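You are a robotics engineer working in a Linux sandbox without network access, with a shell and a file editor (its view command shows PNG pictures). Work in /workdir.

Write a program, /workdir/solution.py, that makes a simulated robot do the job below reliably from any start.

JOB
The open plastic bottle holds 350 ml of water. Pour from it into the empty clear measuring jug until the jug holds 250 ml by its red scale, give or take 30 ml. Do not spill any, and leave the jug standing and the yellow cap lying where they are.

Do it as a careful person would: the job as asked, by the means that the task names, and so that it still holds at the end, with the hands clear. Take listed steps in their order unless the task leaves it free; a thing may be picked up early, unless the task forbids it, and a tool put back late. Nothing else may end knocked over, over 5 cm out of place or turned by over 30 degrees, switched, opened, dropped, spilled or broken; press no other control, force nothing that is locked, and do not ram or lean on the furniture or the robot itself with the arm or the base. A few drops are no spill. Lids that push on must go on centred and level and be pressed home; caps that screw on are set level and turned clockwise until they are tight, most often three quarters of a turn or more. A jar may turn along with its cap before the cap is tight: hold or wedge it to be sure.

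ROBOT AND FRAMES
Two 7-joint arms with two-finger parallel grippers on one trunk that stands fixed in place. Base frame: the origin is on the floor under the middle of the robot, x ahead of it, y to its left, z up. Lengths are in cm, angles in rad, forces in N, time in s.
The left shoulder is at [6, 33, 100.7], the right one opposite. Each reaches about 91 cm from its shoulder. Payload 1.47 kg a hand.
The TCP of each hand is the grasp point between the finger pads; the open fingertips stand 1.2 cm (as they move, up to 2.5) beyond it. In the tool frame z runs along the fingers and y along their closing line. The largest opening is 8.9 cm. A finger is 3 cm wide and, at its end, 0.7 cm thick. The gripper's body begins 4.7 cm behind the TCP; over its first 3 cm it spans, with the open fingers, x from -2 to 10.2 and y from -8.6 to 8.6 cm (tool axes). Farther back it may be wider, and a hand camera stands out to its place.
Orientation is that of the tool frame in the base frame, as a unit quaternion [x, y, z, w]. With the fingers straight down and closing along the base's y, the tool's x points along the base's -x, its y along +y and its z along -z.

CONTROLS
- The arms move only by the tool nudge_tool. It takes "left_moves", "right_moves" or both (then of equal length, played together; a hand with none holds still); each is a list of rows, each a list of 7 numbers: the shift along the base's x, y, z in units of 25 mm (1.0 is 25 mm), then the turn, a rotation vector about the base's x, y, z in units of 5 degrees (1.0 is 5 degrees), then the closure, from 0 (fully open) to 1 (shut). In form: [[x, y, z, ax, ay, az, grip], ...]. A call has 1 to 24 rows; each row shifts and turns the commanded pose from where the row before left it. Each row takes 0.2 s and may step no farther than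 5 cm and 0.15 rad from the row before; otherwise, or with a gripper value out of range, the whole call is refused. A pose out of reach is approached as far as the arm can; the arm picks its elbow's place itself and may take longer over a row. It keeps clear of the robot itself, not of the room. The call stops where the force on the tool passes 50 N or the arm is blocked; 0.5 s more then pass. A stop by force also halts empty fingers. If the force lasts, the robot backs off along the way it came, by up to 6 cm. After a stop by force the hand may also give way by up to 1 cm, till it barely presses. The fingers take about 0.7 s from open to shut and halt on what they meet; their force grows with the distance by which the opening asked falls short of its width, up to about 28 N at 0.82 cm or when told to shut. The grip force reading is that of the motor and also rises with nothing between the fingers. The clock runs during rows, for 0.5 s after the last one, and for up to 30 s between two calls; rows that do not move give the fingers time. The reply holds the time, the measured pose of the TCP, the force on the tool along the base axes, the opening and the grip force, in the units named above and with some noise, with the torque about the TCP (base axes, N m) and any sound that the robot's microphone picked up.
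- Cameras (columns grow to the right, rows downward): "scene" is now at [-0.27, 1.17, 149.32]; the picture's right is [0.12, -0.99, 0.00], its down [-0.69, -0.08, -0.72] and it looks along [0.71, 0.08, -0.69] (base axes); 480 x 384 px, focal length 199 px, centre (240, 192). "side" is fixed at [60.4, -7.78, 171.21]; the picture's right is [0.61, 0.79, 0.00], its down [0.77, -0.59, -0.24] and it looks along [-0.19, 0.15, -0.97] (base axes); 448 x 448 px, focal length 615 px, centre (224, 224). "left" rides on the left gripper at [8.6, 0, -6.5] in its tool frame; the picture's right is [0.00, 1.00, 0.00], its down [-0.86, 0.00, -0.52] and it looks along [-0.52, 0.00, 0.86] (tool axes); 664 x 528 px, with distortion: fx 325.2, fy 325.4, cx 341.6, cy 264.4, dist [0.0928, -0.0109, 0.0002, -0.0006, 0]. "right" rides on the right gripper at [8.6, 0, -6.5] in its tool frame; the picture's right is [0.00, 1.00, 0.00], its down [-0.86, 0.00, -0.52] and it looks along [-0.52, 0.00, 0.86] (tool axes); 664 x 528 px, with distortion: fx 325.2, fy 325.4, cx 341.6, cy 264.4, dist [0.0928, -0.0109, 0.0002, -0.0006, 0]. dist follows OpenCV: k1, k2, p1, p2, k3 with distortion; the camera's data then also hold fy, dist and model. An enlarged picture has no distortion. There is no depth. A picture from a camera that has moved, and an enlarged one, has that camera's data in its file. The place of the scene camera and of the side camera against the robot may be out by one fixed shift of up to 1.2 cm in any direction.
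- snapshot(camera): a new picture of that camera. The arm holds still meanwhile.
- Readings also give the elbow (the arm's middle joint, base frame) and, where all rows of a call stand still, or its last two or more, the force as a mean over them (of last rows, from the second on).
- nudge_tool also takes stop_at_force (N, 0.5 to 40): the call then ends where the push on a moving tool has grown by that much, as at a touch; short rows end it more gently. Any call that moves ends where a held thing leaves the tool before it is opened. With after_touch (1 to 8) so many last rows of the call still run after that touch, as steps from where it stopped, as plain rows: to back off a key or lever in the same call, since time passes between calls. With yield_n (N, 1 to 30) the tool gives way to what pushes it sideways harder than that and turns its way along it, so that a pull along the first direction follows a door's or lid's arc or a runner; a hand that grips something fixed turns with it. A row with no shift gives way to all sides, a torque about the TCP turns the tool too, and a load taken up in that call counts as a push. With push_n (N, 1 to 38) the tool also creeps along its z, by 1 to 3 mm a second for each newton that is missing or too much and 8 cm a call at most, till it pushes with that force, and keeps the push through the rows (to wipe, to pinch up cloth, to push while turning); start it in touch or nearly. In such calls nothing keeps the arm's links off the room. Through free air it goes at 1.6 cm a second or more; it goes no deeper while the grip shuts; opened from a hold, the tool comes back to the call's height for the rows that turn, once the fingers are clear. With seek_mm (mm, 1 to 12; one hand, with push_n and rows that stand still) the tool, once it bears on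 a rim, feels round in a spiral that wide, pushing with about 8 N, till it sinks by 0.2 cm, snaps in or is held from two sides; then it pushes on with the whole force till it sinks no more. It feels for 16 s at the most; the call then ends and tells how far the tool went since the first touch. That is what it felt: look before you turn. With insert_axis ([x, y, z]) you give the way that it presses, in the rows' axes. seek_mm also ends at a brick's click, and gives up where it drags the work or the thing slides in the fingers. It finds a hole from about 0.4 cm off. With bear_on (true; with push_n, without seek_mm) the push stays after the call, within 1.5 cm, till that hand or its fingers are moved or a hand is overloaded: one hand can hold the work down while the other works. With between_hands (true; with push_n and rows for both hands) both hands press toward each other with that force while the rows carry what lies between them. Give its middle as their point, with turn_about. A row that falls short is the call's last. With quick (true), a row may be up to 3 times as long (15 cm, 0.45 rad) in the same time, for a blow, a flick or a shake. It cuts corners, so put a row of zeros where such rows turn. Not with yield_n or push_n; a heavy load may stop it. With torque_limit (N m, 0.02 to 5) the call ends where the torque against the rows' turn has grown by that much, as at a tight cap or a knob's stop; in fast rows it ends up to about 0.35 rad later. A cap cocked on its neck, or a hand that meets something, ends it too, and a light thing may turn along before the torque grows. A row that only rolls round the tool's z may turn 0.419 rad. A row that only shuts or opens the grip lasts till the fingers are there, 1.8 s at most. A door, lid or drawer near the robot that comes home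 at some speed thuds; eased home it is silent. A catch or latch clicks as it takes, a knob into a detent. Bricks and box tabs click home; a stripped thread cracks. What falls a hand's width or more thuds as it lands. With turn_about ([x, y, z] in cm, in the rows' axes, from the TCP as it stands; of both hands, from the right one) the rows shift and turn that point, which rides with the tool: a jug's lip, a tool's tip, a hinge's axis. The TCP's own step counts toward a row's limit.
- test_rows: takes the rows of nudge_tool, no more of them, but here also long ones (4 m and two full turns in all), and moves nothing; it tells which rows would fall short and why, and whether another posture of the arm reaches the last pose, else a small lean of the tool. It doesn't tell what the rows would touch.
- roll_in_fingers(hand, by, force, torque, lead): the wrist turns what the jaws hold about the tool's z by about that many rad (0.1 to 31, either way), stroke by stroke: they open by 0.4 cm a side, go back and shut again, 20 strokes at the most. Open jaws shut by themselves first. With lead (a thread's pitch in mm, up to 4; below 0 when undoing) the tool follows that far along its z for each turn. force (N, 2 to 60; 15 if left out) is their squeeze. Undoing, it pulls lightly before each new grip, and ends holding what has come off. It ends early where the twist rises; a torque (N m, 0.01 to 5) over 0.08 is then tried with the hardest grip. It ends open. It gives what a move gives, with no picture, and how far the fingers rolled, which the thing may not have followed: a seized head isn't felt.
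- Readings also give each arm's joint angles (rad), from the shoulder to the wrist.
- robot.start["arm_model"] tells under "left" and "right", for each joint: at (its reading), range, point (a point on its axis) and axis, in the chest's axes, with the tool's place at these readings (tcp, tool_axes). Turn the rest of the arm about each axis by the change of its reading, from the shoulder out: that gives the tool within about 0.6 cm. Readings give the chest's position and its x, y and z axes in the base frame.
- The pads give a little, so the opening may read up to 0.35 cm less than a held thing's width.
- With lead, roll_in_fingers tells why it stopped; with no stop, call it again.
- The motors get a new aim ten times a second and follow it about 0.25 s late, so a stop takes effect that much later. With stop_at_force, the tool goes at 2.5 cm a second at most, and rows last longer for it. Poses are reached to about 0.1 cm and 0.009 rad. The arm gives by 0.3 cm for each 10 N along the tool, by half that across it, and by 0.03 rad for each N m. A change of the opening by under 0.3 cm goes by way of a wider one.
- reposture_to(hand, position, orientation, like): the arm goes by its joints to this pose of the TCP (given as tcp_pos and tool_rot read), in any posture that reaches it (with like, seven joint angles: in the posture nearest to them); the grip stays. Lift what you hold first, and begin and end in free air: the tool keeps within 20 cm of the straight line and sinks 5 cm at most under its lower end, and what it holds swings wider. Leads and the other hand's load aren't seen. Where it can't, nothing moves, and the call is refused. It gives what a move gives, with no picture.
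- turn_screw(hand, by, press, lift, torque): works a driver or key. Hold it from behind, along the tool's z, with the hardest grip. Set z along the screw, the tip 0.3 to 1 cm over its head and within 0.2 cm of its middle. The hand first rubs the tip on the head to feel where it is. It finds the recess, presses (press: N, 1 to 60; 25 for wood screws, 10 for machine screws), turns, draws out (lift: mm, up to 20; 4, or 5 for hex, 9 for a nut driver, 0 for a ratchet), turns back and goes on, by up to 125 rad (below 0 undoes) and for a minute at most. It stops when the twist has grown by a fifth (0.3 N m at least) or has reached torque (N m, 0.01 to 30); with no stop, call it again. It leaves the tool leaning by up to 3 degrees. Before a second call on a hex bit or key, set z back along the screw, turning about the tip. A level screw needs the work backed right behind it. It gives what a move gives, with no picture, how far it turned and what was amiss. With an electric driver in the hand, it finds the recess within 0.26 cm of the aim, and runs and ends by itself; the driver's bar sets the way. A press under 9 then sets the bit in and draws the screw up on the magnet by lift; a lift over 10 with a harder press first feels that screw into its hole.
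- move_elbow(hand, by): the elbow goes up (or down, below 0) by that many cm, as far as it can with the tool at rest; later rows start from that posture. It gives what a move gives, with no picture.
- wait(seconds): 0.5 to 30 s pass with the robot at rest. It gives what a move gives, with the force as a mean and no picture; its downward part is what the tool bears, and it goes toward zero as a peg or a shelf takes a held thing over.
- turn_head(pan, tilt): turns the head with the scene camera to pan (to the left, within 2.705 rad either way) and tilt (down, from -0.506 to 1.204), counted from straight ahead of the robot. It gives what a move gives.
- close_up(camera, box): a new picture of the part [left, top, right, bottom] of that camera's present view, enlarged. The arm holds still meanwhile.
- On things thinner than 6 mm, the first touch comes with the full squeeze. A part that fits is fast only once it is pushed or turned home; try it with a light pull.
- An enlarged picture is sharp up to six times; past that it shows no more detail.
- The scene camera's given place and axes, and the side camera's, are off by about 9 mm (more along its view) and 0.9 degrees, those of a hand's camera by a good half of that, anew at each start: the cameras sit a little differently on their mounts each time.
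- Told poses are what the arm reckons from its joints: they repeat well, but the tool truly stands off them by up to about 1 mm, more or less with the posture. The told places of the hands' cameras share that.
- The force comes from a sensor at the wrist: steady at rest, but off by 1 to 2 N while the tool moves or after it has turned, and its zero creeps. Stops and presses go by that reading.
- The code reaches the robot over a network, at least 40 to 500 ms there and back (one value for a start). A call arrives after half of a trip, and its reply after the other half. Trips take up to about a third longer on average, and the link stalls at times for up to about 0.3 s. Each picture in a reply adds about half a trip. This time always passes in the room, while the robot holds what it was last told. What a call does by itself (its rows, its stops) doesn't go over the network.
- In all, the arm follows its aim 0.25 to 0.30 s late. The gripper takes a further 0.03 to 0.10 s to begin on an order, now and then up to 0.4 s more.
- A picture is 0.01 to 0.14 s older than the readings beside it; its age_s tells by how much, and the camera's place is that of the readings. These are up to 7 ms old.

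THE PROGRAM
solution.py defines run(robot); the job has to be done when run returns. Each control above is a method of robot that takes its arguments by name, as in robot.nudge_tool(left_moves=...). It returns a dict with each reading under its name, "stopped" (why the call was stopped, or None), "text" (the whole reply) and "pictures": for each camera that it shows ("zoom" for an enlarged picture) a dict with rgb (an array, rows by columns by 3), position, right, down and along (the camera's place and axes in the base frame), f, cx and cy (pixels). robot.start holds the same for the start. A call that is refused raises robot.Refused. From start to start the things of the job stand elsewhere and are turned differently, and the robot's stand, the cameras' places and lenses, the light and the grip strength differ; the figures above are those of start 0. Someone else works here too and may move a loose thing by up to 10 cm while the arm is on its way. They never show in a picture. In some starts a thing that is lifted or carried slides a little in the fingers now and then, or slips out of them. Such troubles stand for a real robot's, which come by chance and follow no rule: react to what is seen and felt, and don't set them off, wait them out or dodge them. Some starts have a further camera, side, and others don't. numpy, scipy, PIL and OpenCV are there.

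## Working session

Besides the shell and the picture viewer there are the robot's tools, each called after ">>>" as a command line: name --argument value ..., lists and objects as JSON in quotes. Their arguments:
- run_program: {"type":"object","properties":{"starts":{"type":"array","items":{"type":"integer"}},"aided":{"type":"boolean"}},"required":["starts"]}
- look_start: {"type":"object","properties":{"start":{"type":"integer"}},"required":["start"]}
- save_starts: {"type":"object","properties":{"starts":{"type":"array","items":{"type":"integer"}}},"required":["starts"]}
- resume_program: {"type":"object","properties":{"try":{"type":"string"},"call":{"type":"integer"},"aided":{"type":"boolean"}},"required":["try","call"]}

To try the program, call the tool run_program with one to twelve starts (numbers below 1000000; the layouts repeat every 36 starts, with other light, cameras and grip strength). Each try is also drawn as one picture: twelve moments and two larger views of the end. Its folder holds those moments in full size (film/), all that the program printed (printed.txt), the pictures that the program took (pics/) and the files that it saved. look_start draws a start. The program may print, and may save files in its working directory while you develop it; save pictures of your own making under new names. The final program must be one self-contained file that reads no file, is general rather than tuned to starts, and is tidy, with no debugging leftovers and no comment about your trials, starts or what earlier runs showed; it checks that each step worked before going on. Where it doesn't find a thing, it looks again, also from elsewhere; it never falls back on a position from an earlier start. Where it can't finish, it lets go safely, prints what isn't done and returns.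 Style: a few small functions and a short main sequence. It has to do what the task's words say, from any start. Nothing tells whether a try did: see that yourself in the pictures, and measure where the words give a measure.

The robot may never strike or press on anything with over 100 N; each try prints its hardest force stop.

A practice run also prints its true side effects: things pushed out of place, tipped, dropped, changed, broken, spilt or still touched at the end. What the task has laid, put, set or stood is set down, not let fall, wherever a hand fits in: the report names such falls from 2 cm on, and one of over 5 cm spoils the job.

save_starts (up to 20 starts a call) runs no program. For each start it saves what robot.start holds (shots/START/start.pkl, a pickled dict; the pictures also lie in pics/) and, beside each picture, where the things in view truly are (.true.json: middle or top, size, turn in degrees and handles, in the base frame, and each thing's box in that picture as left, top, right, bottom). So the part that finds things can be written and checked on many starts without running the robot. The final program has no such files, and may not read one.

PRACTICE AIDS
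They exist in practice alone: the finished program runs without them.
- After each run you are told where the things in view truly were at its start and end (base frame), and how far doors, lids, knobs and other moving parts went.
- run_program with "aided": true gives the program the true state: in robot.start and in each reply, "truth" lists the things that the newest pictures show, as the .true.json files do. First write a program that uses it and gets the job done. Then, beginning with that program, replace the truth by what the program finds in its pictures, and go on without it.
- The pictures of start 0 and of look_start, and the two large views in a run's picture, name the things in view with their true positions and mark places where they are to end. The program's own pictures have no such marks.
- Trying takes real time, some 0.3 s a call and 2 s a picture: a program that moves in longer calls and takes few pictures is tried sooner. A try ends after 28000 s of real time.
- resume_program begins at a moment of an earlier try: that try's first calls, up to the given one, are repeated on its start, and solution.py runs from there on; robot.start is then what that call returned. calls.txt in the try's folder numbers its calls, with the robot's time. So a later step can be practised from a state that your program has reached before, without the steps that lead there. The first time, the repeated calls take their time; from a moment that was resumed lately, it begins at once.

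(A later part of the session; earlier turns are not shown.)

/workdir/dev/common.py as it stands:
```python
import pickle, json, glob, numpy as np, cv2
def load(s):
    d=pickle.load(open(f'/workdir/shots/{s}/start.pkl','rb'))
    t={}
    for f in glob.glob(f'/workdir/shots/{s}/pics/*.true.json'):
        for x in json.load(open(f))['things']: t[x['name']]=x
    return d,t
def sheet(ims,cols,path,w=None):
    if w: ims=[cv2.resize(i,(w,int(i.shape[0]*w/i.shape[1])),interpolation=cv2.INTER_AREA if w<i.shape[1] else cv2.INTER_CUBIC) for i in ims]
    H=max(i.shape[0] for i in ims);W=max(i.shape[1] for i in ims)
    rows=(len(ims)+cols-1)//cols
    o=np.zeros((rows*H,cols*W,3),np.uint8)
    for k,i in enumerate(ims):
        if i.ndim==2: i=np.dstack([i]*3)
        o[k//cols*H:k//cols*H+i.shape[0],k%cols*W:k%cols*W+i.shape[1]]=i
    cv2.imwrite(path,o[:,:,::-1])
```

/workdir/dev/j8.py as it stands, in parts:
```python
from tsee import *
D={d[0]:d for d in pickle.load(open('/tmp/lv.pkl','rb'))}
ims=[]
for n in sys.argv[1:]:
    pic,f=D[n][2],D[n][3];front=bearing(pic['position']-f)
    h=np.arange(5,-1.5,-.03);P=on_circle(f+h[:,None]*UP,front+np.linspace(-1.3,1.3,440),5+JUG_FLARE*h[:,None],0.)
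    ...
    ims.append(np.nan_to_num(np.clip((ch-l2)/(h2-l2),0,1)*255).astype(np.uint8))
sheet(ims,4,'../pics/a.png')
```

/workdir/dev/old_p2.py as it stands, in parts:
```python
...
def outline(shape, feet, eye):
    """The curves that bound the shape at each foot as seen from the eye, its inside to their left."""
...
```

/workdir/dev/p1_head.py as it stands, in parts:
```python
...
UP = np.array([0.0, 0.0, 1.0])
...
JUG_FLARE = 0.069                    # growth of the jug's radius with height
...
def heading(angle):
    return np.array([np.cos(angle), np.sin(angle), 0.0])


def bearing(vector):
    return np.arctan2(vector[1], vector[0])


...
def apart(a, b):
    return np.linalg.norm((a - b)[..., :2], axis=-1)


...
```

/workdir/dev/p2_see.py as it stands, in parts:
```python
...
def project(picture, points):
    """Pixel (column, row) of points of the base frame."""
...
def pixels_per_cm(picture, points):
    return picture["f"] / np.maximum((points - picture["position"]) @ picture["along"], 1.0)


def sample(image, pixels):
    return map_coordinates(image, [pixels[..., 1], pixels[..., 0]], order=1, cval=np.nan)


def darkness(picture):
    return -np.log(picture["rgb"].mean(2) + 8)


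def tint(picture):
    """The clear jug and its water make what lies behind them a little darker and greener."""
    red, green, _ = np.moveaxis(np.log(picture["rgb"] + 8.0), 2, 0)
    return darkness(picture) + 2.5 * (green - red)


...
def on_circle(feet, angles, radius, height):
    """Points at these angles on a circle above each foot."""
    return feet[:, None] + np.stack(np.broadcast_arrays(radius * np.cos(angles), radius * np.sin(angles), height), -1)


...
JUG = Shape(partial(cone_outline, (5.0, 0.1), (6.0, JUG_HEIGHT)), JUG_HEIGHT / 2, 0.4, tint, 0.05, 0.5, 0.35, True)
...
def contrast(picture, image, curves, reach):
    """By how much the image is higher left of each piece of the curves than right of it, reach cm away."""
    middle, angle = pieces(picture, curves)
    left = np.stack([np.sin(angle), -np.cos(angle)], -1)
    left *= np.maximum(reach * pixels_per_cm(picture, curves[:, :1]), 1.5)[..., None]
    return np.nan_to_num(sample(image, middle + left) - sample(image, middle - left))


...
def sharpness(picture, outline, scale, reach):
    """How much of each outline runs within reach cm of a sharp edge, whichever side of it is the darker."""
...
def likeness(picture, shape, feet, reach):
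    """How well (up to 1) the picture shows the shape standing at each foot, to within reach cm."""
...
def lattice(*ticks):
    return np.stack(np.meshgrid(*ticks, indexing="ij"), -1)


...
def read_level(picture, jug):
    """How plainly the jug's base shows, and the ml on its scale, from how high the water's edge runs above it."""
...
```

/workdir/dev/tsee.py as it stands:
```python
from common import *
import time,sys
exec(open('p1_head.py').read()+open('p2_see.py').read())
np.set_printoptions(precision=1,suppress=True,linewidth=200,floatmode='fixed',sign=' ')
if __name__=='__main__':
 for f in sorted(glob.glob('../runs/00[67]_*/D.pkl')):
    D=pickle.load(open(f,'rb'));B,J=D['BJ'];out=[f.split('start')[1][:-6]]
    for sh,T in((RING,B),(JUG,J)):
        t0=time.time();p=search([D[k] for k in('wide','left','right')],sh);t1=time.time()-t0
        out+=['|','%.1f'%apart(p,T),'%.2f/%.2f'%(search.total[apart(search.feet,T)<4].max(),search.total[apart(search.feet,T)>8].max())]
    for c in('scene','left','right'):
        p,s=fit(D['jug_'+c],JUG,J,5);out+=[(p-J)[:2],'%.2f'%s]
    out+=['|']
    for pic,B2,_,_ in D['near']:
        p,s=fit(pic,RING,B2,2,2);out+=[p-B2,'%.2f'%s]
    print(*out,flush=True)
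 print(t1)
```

View /workdir/pics/a.png

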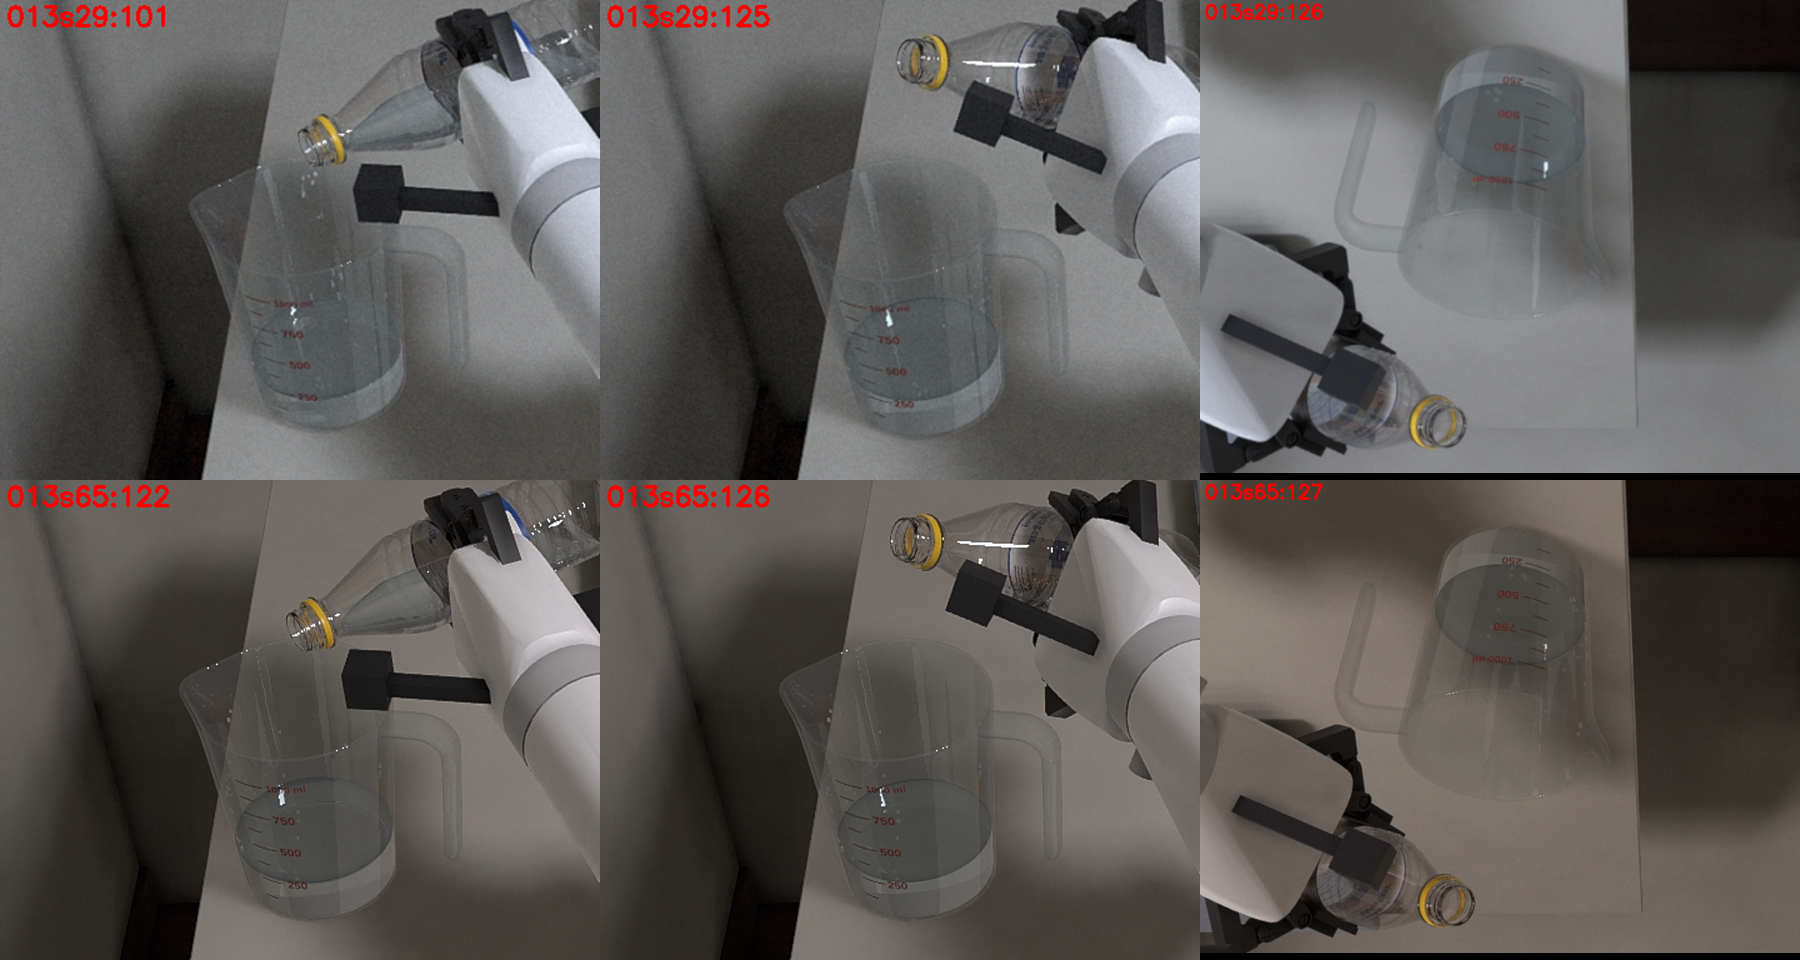

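View /workdir/pics/b.png

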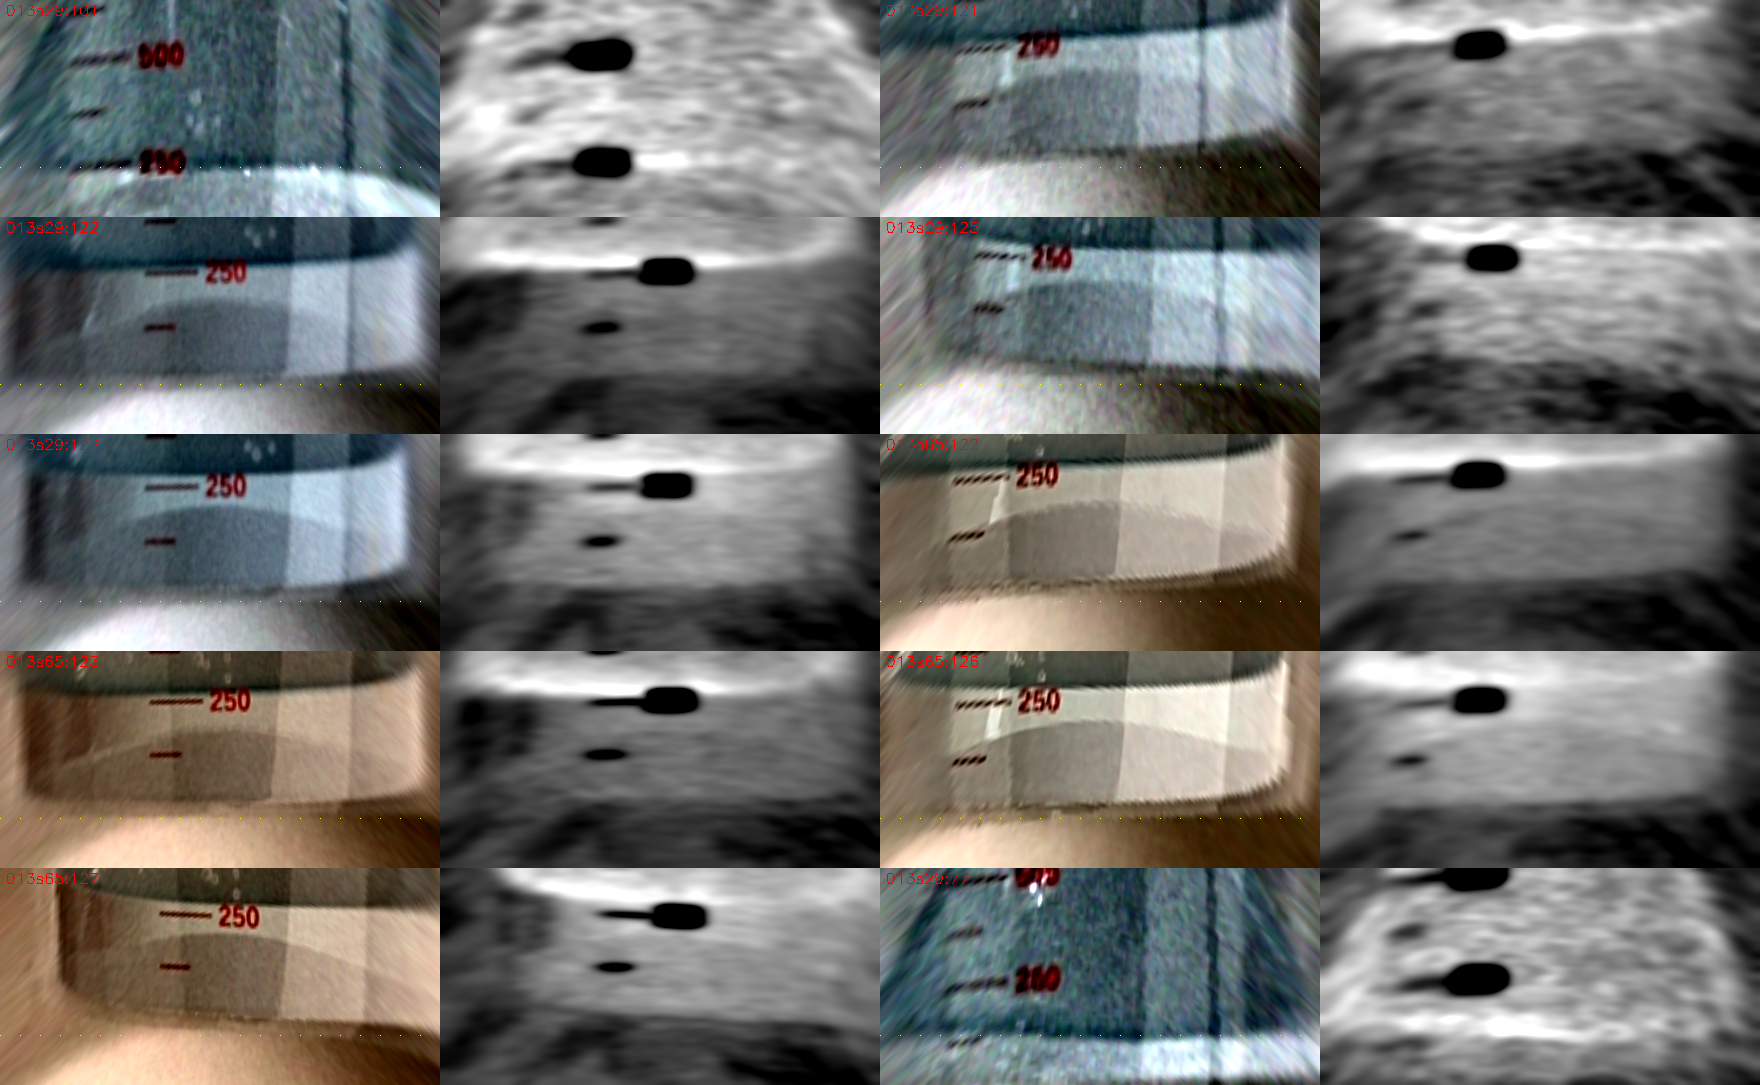

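```bash
cd /workdir/dev; cat > j9.py <<'E'
from tsee import *
D=[d for d in pickle.load(open('/tmp/lv.pkl','rb')) if d[4]==4]
ims=[]
for n,cam,pic,f,_ in D:
    front=bearing(pic['position']-f);read_level(pic,f);sh,b=read_level.info[:2];f=f+b*UP+(sh-2)*.15*heading(front+np.pi/2)
    h=np.arange(4.6,-1,-.03);P=on_circle(f+h[:,None]*UP,front+np.linspace(-1.3,1.3,300),5+JUG_FLARE*h[:,None],0.)
    px=project(pic,P);im=np.dstack([sample(pic['rgb'][...,k].astype(float),px) for k in range(3)]);lo,hi=np.nanpercentile(im[:,100:200],[1,99])
    im=np.nan_to_num(np.clip((im-lo)/(hi-lo)*.8+.1,0,1)*255).astype(np.uint8).copy();cv2.putText(im,n+cam[0],(5,12),0,.45,(255,255,0),1);im[153,::10]=[255,255,0];ims.append(im)
sheet(ims,6,'../pics/a.png')
E
python j9.py
```

```text
(no output)
```

View /workdir/pics/a.png

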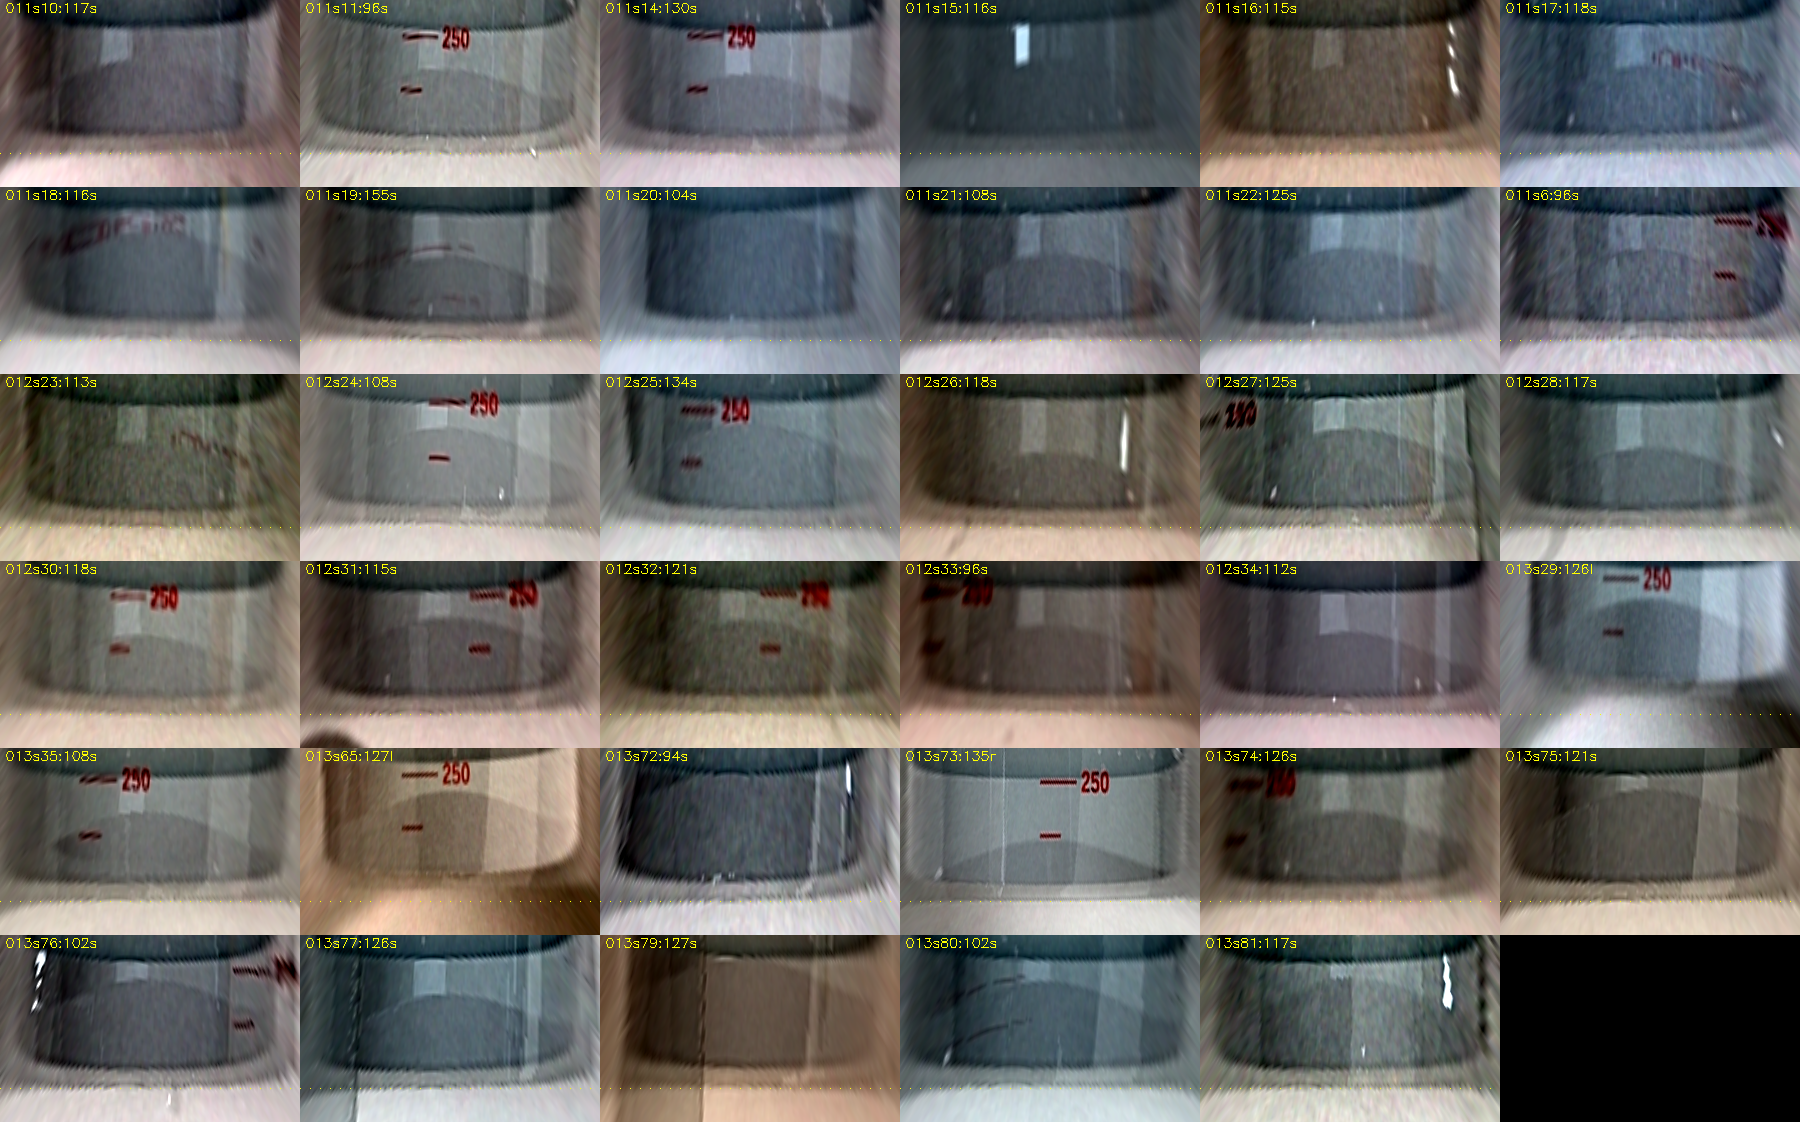

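```bash
cd /workdir/dev; cat > b1.py <<'E'
from tsee import *
from scipy.ndimage import gaussian_filter1d as g1
D=pickle.load(open('/tmp/lv.pkl','rb'));out=[]
for n,cam,picture,jug,k in D:
    pl,ml=read_level(picture,jug);info=read_level.info
    front=bearing(picture['position']-jug);heights=np.arange(-1.5,6.0,.03)
    offsets = lattice(np.linspace(-0.3, 0.3, 5), heights).reshape(-1, 2) @ [heading(front + np.pi / 2), UP]
    dk=cv2.GaussianBlur(darkness(picture),(0,0),.9);ch=cv2.GaussianBlur(tint(picture),(0,0),.9)-dk
    def edge(image,radius, side, above=0.0):
        angles, radii = front + side + np.linspace(-0.9, 0.9, 61), radius + JUG_FLARE * offsets[:, 2:]
        return contrast(picture, image, on_circle(jug + offsets, angles, radii, above), 0.1).reshape(5,len(heights),-1).astype(np.float32)
    S={(a,b):edge(im,*g) for a,im in(('d',dk),('c',ch)) for b,g in(('out',(5,0)),('in',(4.8,0,.3)),('wf',(4.78,0)),('wb',(4.78,np.pi)))}
    # red marks
    hh=np.arange(-1,1,.02);f=jug+(info[0]-2)*.15*heading(front+np.pi/2);red=np.maximum(cv2.GaussianBlur(ch,(0,0),8)-ch-.1,0)
    M=np.array([np.nan_to_num(sample(red,project(picture,on_circle(f+hh[:,None]*UP,front+np.linspace(-.8,.8,80),5+JUG_FLARE*h,h)))) for h in(1.96,3.57,5.12)])
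    m=M.min(0).sum(1);mark=(m*hh).sum()/m.sum() if m.max()>.5 else np.nan
    out.append((n,cam,k,pl,ml,info,S,mark))
pickle.dump(out,open('/tmp/b1.pkl','wb'))
E
python b1.py; cat > b2.py <<'E'
from tsee import *
from scipy.ndimage import gaussian_filter1d as g1
np.set_printoptions(precision=2)
D=pickle.load(open('/tmp/b1.pkl','rb'));heights=np.arange(-1.5,6.0,.03)
sq=lambda s,k:s/np.hypot(s,k)
def old(S): return sum(sq(S['d',e]+S['c',e],.15).mean(2) for e in('in','out'))
def mk(hp,arc,k,wo,wc):
    def f(S):
        def e(n):
            d,c=(g1(S[a,n]-g1(S[a,n],hp,axis=1),arc,axis=2) for a in 'dc')
            return sq(abs(d)+wc*c,k).mean(2)
        return e('in')+wo*e('out')
    return f
def mk2(hp,arc,k,wo,wc):
    def f(S):
        def e(n):
            d,c=(g1(S[a,n],arc,axis=2) for a in 'dc')
            p=sq(abs(d)+wc*c,k).mean(2);return p-g1(p,hp,axis=1)*(hp<90)
        return e('in')+wo*e('out')
    return f
def mk3(hp,k,wo,wc):
    def f(S):
        def e(n):
            s=S['d',n]+wc*S['c',n];s=s-g1(s,hp,axis=1)*(hp<90)
            return sq(g1(s,2,axis=2),k).mean(2)
        return e('in')+wo*e('out')
    return f
for name in sys.argv[1:]:
    f=eval(name);R=[]
    for n,cam,k,pl,ml,info,S,mark in D:
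        base=f(S)*(abs(heights)<1);w=lambda e:sq(S['d',e]+S['c',e],.15).mean(2)
        water=(w('wf')+maximum_filter(w('wb'),(1,41)))*(heights>1.3);sh=(base.max(1)+water.max(1)).argmax()
        R.append((heights[base[sh].argmax()],base.max(),info[1],pl,mark,'s29' in n or 's65' in n,ml>0))
    R=np.array(R);hard=(R[:,5]>0)&(R[:,6]>0)&np.isfinite(R[:,4]);easy=(R[:,5]==0)&(R[:,3]>1)&(R[:,6]>0);em=easy&np.isfinite(R[:,4])
    P=lambda x:np.percentile(x,[0,5,50,95,100])
    print(name,'\n  hard-mark',P((R[:,0]-R[:,4])[hard]),'easy-mark',P((R[:,0]-R[:,4])[em]),'easy-old',P((R[:,0]-R[:,2])[easy]),'\n  strength hard',P(R[hard,1]),'harddry',P(R[(R[:,5]>0)&(R[:,6]==0),1]),'easy',P(R[easy,1]),'hidden',R[(R[:,5]==0)&(R[:,3]<.8),1])
print(hard.sum(),easy.sum(),em.sum())
E
python b2.py old "mk(10,4,.1,.6,1)" "mk(10,4,.1,1,1)" "mk(15,4,.15,.6,1.5)" "mk2(10,4,.1,.6,1)" "mk2(10,4,.15,1,1)" "mk2(99,4,.15,.6,1)" "mk2(99,4,.15,1,1)" "mk3(10,.15,.6,2)" "mk3(10,.3,.6,4)"
```

```text
old 
  hard-mark [-0.04 -0.04  0.01  0.10  0.11] easy-mark [-0.49 -0.17 -0.03  0.09  0.13] easy-old [-0.02 -0.02  0.01  0.01  0.04] 
  strength hard [ 0.64  0.65  0.68  1.18  1.27] harddry [ 0.50  0.50  0.66  0.75  0.95] easy [ 1.04  1.27  1.42  1.58  1.71] hidden [ 0.53  0.50  0.76]
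mk(10,4,.1,.6,1) 
  hard-mark [ 0.11  0.11  0.11  0.14  0.14] easy-mark [-0.49 -0.17 -0.02  0.08  0.13] easy-old [-0.05 -0.02  0.01  0.04  0.43] 
  strength hard [ 0.61  0.62  0.70  0.84  0.86] harddry [ 0.32  0.35  0.39  0.91  0.95] easy [ 0.44  0.54  0.79  1.12  1.24] hidden [ 0.85  0.43  0.75]
mk(10,4,.1,1,1) 
  hard-mark [ 0.11  0.11  0.11  0.14  0.14] easy-mark [-0.49 -0.17 -0.03  0.08  0.13] easy-old [-0.05 -0.02  0.01  0.04  0.46] 
  strength hard [ 0.71  0.72  0.82  1.03  1.06] harddry [ 0.40  0.43  0.52  1.15  1.22] easy [ 0.53  0.65  0.91  1.36  1.53] hidden [ 1.02  0.53  0.92]
mk(15,4,.15,.6,1.5) 
  hard-mark [ 0.11  0.11  0.13  0.17  0.17] easy-mark [-0.49 -0.17 -0.02  0.09  0.13] easy-old [-0.05 -0.02  0.01  0.04  0.43] 
  strength hard [ 0.63  0.64  0.69  0.79  0.80] harddry [ 0.33  0.35  0.38  0.81  0.87] easy [ 0.44  0.53  0.74  1.02  1.16] hidden [ 0.76  0.38  0.70]
mk2(10,4,.1,.6,1) 
  hard-mark [ 0.11  0.11  0.11  0.14  0.14] easy-mark [-0.49 -0.17 -0.02  0.11  0.13] easy-old [-0.02 -0.02  0.01  0.04  0.10] 
  strength hard [ 0.21  0.22  0.27  0.39  0.41] harddry [ 0.14  0.15  0.23  0.28  0.30] easy [ 0.15  0.21  0.28  0.47  0.52] hidden [ 0.23  0.16  0.28]
mk2(10,4,.15,1,1) 
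  hard-mark [ 0.05  0.06  0.09  0.14  0.14] easy-mark [-0.49 -0.17 -0.03  0.09  0.13] easy-old [-0.05 -0.02  0.01  0.01  0.04] 
  strength hard [ 0.24  0.24  0.31  0.45  0.48] harddry [ 0.15  0.17  0.24  0.31  0.37] easy [ 0.19  0.25  0.34  0.60  0.66] hidden [ 0.26  0.19  0.29]
mk2(99,4,.15,.6,1) 
  hard-mark [ 0.08  0.08  0.11  0.14  0.14] easy-mark [-0.49 -0.17 -0.03  0.09  0.13] easy-old [-0.05 -0.02  0.01  0.01  0.04] 
  strength hard [ 0.87  0.88  0.95  1.02  1.03] harddry [ 0.66  0.67  0.78  1.01  1.04] easy [ 0.89  1.03  1.17  1.29  1.39] hidden [ 0.91  0.49  0.92]
mk2(99,4,.15,1,1) 
  hard-mark [ 0.08  0.08  0.11  0.14  0.14] easy-mark [-0.49 -0.17 -0.03  0.09  0.13] easy-old [-0.02 -0.02  0.01  0.01  0.04] 
  strength hard [ 1.07  1.08  1.16  1.27  1.29] harddry [ 0.86  0.88  1.01  1.24  1.30] easy [ 1.09  1.28  1.44  1.59  1.72] hidden [ 1.12  0.60  1.17]
mk3(10,.15,.6,2) 
  hard-mark [ 0.02  0.03  0.08  0.14  0.14] easy-mark [-0.49 -0.17 -0.02  0.09  0.13] easy-old [-0.05 -0.02  0.01  0.04  0.04] 
  strength hard [ 0.27  0.28  0.29  0.71  0.79] harddry [ 0.15  0.16  0.27  0.41  0.60] easy [ 0.33  0.40  0.63  0.97  1.12] hidden [ 0.26  0.33  0.44]
mk3(10,.3,.6,4) 
  hard-mark [ 0.08  0.09  0.11  0.14  0.14] easy-mark [-0.46 -0.16 -0.02  0.09  0.13] easy-old [-0.02 -0.02  0.01  0.04  0.07] 
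  strength hard [ 0.29  0.29  0.33  0.59  0.63] harddry [ 0.13  0.14  0.23  0.36  0.48] easy [ 0.18  0.26  0.43  0.74  0.88] hidden [ 0.22  0.22  0.38]
4 266 68
```

```bash
cd /workdir/dev; sed -i 's/m=M.min(0).sum(1);mark=(m\*hh).sum()\/m.sum() if m.max()>.5 else np.nan/m=M[1].sum(1);m=np.maximum(m-.3*m.max(),0);mark=(m*hh).sum()\/m.sum() if (M.min(0).sum(1).max()>.5 or "s29" in n or "s65" in n) and m.max()>.2 else np.nan/' b1.py; python b1.py; cat >> b2.py <<'E'
print([(D[i][0],round(R[i,0]-R[i,4],2)) for i in np.nonzero((hard|em)&(abs(R[:,0]-R[:,4])>.2))[0]])
E
python b2.py old "mk2(10,4,.15,1,1)" "mk2(99,4,.15,1,1)" "mk2(99,2,.15,1,1)" "mk2(99,.1,.15,1,1)" "mk2(99,6,.15,1,1)" "mk3(10,.3,.6,4)" "mk3(99,.3,1,3)" "mk2(99,4,.15,1,1)"
```

```text
old 
  hard-mark [-0.77 -0.61 -0.10  0.06  1.01] easy-mark [-0.70 -0.17 -0.03  0.10  0.11] easy-old [-0.02 -0.02  0.01  0.01  0.04] 
  strength hard [ 0.46  0.47  0.68  1.25  1.29] harddry [ 0.50  0.50  0.66  0.75  0.95] easy [ 1.04  1.27  1.42  1.58  1.71] hidden [ 0.53  0.50  0.76]
mk2(10,4,.15,1,1) 
  hard-mark [-0.14 -0.10  0.01  0.10  0.11] easy-mark [-0.70 -0.17 -0.03  0.09  0.11] easy-old [-0.05 -0.02  0.01  0.01  0.04] 
  strength hard [ 0.19  0.19  0.24  0.39  0.51] harddry [ 0.15  0.17  0.24  0.31  0.37] easy [ 0.19  0.25  0.34  0.60  0.66] hidden [ 0.26  0.19  0.29]
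mk2(99,4,.15,1,1) 
  hard-mark [-0.14 -0.12  0.00  0.09  0.13] easy-mark [-0.70 -0.17 -0.03  0.10  0.11] easy-old [-0.02 -0.02  0.01  0.01  0.04] 
  strength hard [ 0.82  1.02  1.17  1.31  1.33] harddry [ 0.86  0.88  1.01  1.24  1.30] easy [ 1.09  1.28  1.44  1.59  1.72] hidden [ 1.12  0.60  1.17]
mk2(99,2,.15,1,1) 
  hard-mark [-0.14 -0.12  0.00  0.08  0.13] easy-mark [-0.70 -0.17 -0.03  0.10  0.11] easy-old [-0.02 -0.02  0.01  0.01  0.04] 
  strength hard [ 0.89  1.03  1.18  1.32  1.34] harddry [ 0.86  0.88  1.02  1.23  1.30] easy [ 1.07  1.28  1.43  1.59  1.72] hidden [ 1.10  0.59  1.13]
mk2(99,.1,.15,1,1) 
  hard-mark [-0.14 -0.12  0.00  0.08  0.16] easy-mark [-0.70 -0.17 -0.03  0.10  0.11] easy-old [-0.02 -0.02  0.01  0.01  0.04] 
  strength hard [ 0.95  1.03  1.17  1.32  1.33] harddry [ 0.86  0.87  1.01  1.22  1.29] easy [ 1.07  1.27  1.43  1.58  1.71] hidden [ 1.04  0.67  1.21]
mk2(99,6,.15,1,1) 
  hard-mark [-0.14 -0.12  0.00  0.09  0.13] easy-mark [-0.70 -0.17 -0.03  0.10  0.11] easy-old [-0.02 -0.02  0.01  0.01  0.04] 
  strength hard [ 0.83  1.01  1.16  1.31  1.32] harddry [ 0.85  0.86  0.99  1.27  1.31] easy [ 1.11  1.29  1.44  1.59  1.72] hidden [ 1.17  0.63  1.16]
mk3(10,.3,.6,4) 
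  hard-mark [-0.62 -0.44  0.00  0.10  0.16] easy-mark [-0.67 -0.15 -0.01  0.10  0.11] easy-old [-0.02 -0.02  0.01  0.04  0.07] 
  strength hard [ 0.12  0.13  0.24  0.46  0.68] harddry [ 0.13  0.14  0.23  0.36  0.48] easy [ 0.18  0.26  0.43  0.74  0.88] hidden [ 0.22  0.22  0.38]
mk3(99,.3,1,3) 
  hard-mark [-0.49 -0.41 -0.00  0.09  0.18] easy-mark [-0.67 -0.16 -0.01  0.12  0.13] easy-old [-0.02 -0.02  0.01  0.04  0.07] 
  strength hard [ 0.49  0.53  0.69  1.06  1.17] harddry [ 0.52  0.53  0.65  0.71  0.92] easy [ 0.84  1.00  1.14  1.30  1.47] hidden [ 0.55  0.44  0.87]
mk2(99,4,.15,1,1) 
  hard-mark [-0.14 -0.12  0.00  0.09  0.13] easy-mark [-0.70 -0.17 -0.03  0.10  0.11] easy-old [-0.02 -0.02  0.01  0.01  0.04] 
  strength hard [ 0.82  1.02  1.17  1.31  1.33] harddry [ 0.86  0.88  1.01  1.24  1.30] easy [ 1.09  1.28  1.44  1.59  1.72] hidden [ 1.12  0.60  1.17]
45 266 68
[('011s6:93', np.float64(-0.7))]
```

```bash
cd /workdir/dev; cat > j10.py <<'E'
from tsee import *
np.set_printoptions(precision=2)
part=int(sys.argv[1])
A=pickle.load(open('/tmp/lv.pkl','rb'));J29=np.r_[75.3,12.3,75]-1.45*heading(np.radians(-103))
D=[(n,c,p,J29,1.2) for n,c,p,f,k in A if ('s29' in n or 's65' in n) and k>3]+[(n,c,p,f,1.2) for n,c,p,f,k in A if not('s29' in n or 's65' in n) and k>3][::4]
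R6={r[0]:r for r in pickle.load(open('/tmp/j6_0.pkl','rb'))+pickle.load(open('/tmp/j6_1.pkl','rb'))}
D+=[(n,c,p,R6[n][3] if R6[n][2]>.29 else J,1.2) for n,c,p,J in pickle.load(open('/tmp/jugs.pkl','rb')) if R6[n][2]<.5]
def green(p):
    r,g,b=np.moveaxis(np.log(p['rgb']+8.),2,0);return 2.5*(g-r)
SH=[JUG._replace(clear=False),JUG._replace(clear=False,measure=green,faint=.03,strong=.3)]
out=[]
for n,c,p,J,sp in D[part::2]:
    scale=pixels_per_cm(p,J+7*UP)
    def sc(feet,step): return np.array([sharpness(p,JUG.outline(feet,p['position']),scale,step)]+[likeness(p,s,feet,step) for s in SH])
    t=np.arange(-28,29)*.4;feet=J+[.13,.17,0]+lattice(t,t,[0]).reshape(-1,3);S=sc(feet,.4)
    near=apart(feet,J)<sp;far=apart(feet,J)>1.8;cand=[]
    for w in([1,0,0],[.6,.4,0],[.6,0,.4],[.6,.2,.2]):
        s=np.array(w)@S
        for m in(near,far): cand.append(np.where(m,s,-9).argmax())
    t=np.arange(-5,6)*.1;g=lattice(t,t,[0]).reshape(-1,3);F=sc(np.vstack([feet[i]+g for i in cand]),.09).reshape(3,8,-1)
    out.append((n,S[:,cand],F))
pickle.dump(out,open(f'/tmp/j10_{part}.pkl','wb'))
E
export OMP_NUM_THREADS=1; (timeout 570 python j10.py 0 & timeout 570 python j10.py 1; wait)
cat > j11.py <<'E'
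from tsee import *
np.set_printoptions(precision=2)
D=pickle.load(open('/tmp/j10_0.pkl','rb'))+pickle.load(open('/tmp/j10_1.pkl','rb'))
for i,w in enumerate(([1,0,0],[.6,.4,0],[.6,0,.4],[.6,.2,.2])):
    w=np.array(w);R=np.array([[*(w@S[:,2*i:2*i+2]),*np.tensordot(w,F[:,2*i:2*i+2],1).max(1)] for n,S,F in D])
    hard=np.array([n[:6] in('013s29','013s65') for n,_,_ in D]);P=lambda x:np.percentile(x,[0,5,25,50,95,100])
    print(w)
    for nm,m in(('hard',hard),('rest',~hard)): print('  ',nm,'coarse margin',P((R[:,0]-R[:,1])[m]),'fine margin',P((R[:,2]-R[:,3])[m]),'\n        true',P(R[m,2]),'false',P(R[m,3]))
    print('   wrong:',*['%s %.2f'%(D[k][0],R[k,3]) for k in np.nonzero((R[:,0]<R[:,1])&(R[:,3]>.25))[0]])
E
python j11.py
```

```text
[ 1  0  0]
   hard coarse margin [ 0.07  0.10  0.14  0.16  0.26  0.27] fine margin [ 0.04  0.09  0.13  0.16  0.27  0.29] 
        true [ 0.50  0.51  0.53  0.56  0.66  0.68] false [ 0.36  0.36  0.38  0.40  0.45  0.47]
   rest coarse margin [-0.15 -0.04  0.08  0.12  0.23  0.32] fine margin [-0.11 -0.04  0.08  0.13  0.23  0.35] 
        true [ 0.13  0.19  0.39  0.49  0.64  0.71] false [ 0.18  0.21  0.29  0.37  0.45  0.47]
   wrong: 009s13:75 0.31 012s27:16 0.28 012s31:92 0.33 012s32:15 0.27
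[ 0.60  0.40  0.00]
   hard coarse margin [-0.02  0.01  0.04  0.11  0.25  0.28] fine margin [-0.05 -0.05  0.01  0.11  0.22  0.28] 
        true [ 0.36  0.36  0.39  0.43  0.55  0.57] false [ 0.24  0.26  0.31  0.35  0.41  0.43]
   rest coarse margin [-0.18 -0.04  0.12  0.16  0.28  0.36] fine margin [-0.11 -0.01  0.12  0.17  0.29  0.35] 
        true [ 0.07  0.15  0.42  0.49  0.64  0.70] false [ 0.14  0.16  0.27  0.33  0.42  0.44]
   wrong: 009s13:75 0.27 013s29:81 0.41 013s29:91 0.40 013s29:101 0.39
[ 0.60  0.00  0.40]
   hard coarse margin [ 0.12  0.14  0.18  0.23  0.30  0.31] fine margin [ 0.06  0.11  0.15  0.17  0.24  0.28] 
        true [ 0.44  0.46  0.49  0.51  0.56  0.56] false [ 0.28  0.29  0.31  0.33  0.41  0.44]
   rest coarse margin [-0.12 -0.05  0.12  0.16  0.27  0.33] fine margin [-0.11 -0.02  0.07  0.11  0.22  0.29] 
        true [ 0.09  0.16  0.34  0.42  0.53  0.58] false [ 0.12  0.17  0.24  0.30  0.39  0.43]
   wrong: 009s13:75 0.28
[ 0.60  0.20  0.20]
   hard coarse margin [ 0.07  0.09  0.11  0.17  0.28  0.30] fine margin [-0.01  0.01  0.08  0.14  0.24  0.26] 
        true [ 0.38  0.40  0.42  0.45  0.54  0.55] false [ 0.24  0.27  0.30  0.32  0.41  0.43]
   rest coarse margin [-0.14 -0.02  0.13  0.16  0.29  0.35] fine margin [-0.12 -0.01  0.10  0.14  0.24  0.32] 
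        true [ 0.08  0.13  0.38  0.45  0.58  0.64] false [ 0.12  0.15  0.25  0.32  0.40  0.43]
   wrong: 009s13:75 0.29
```

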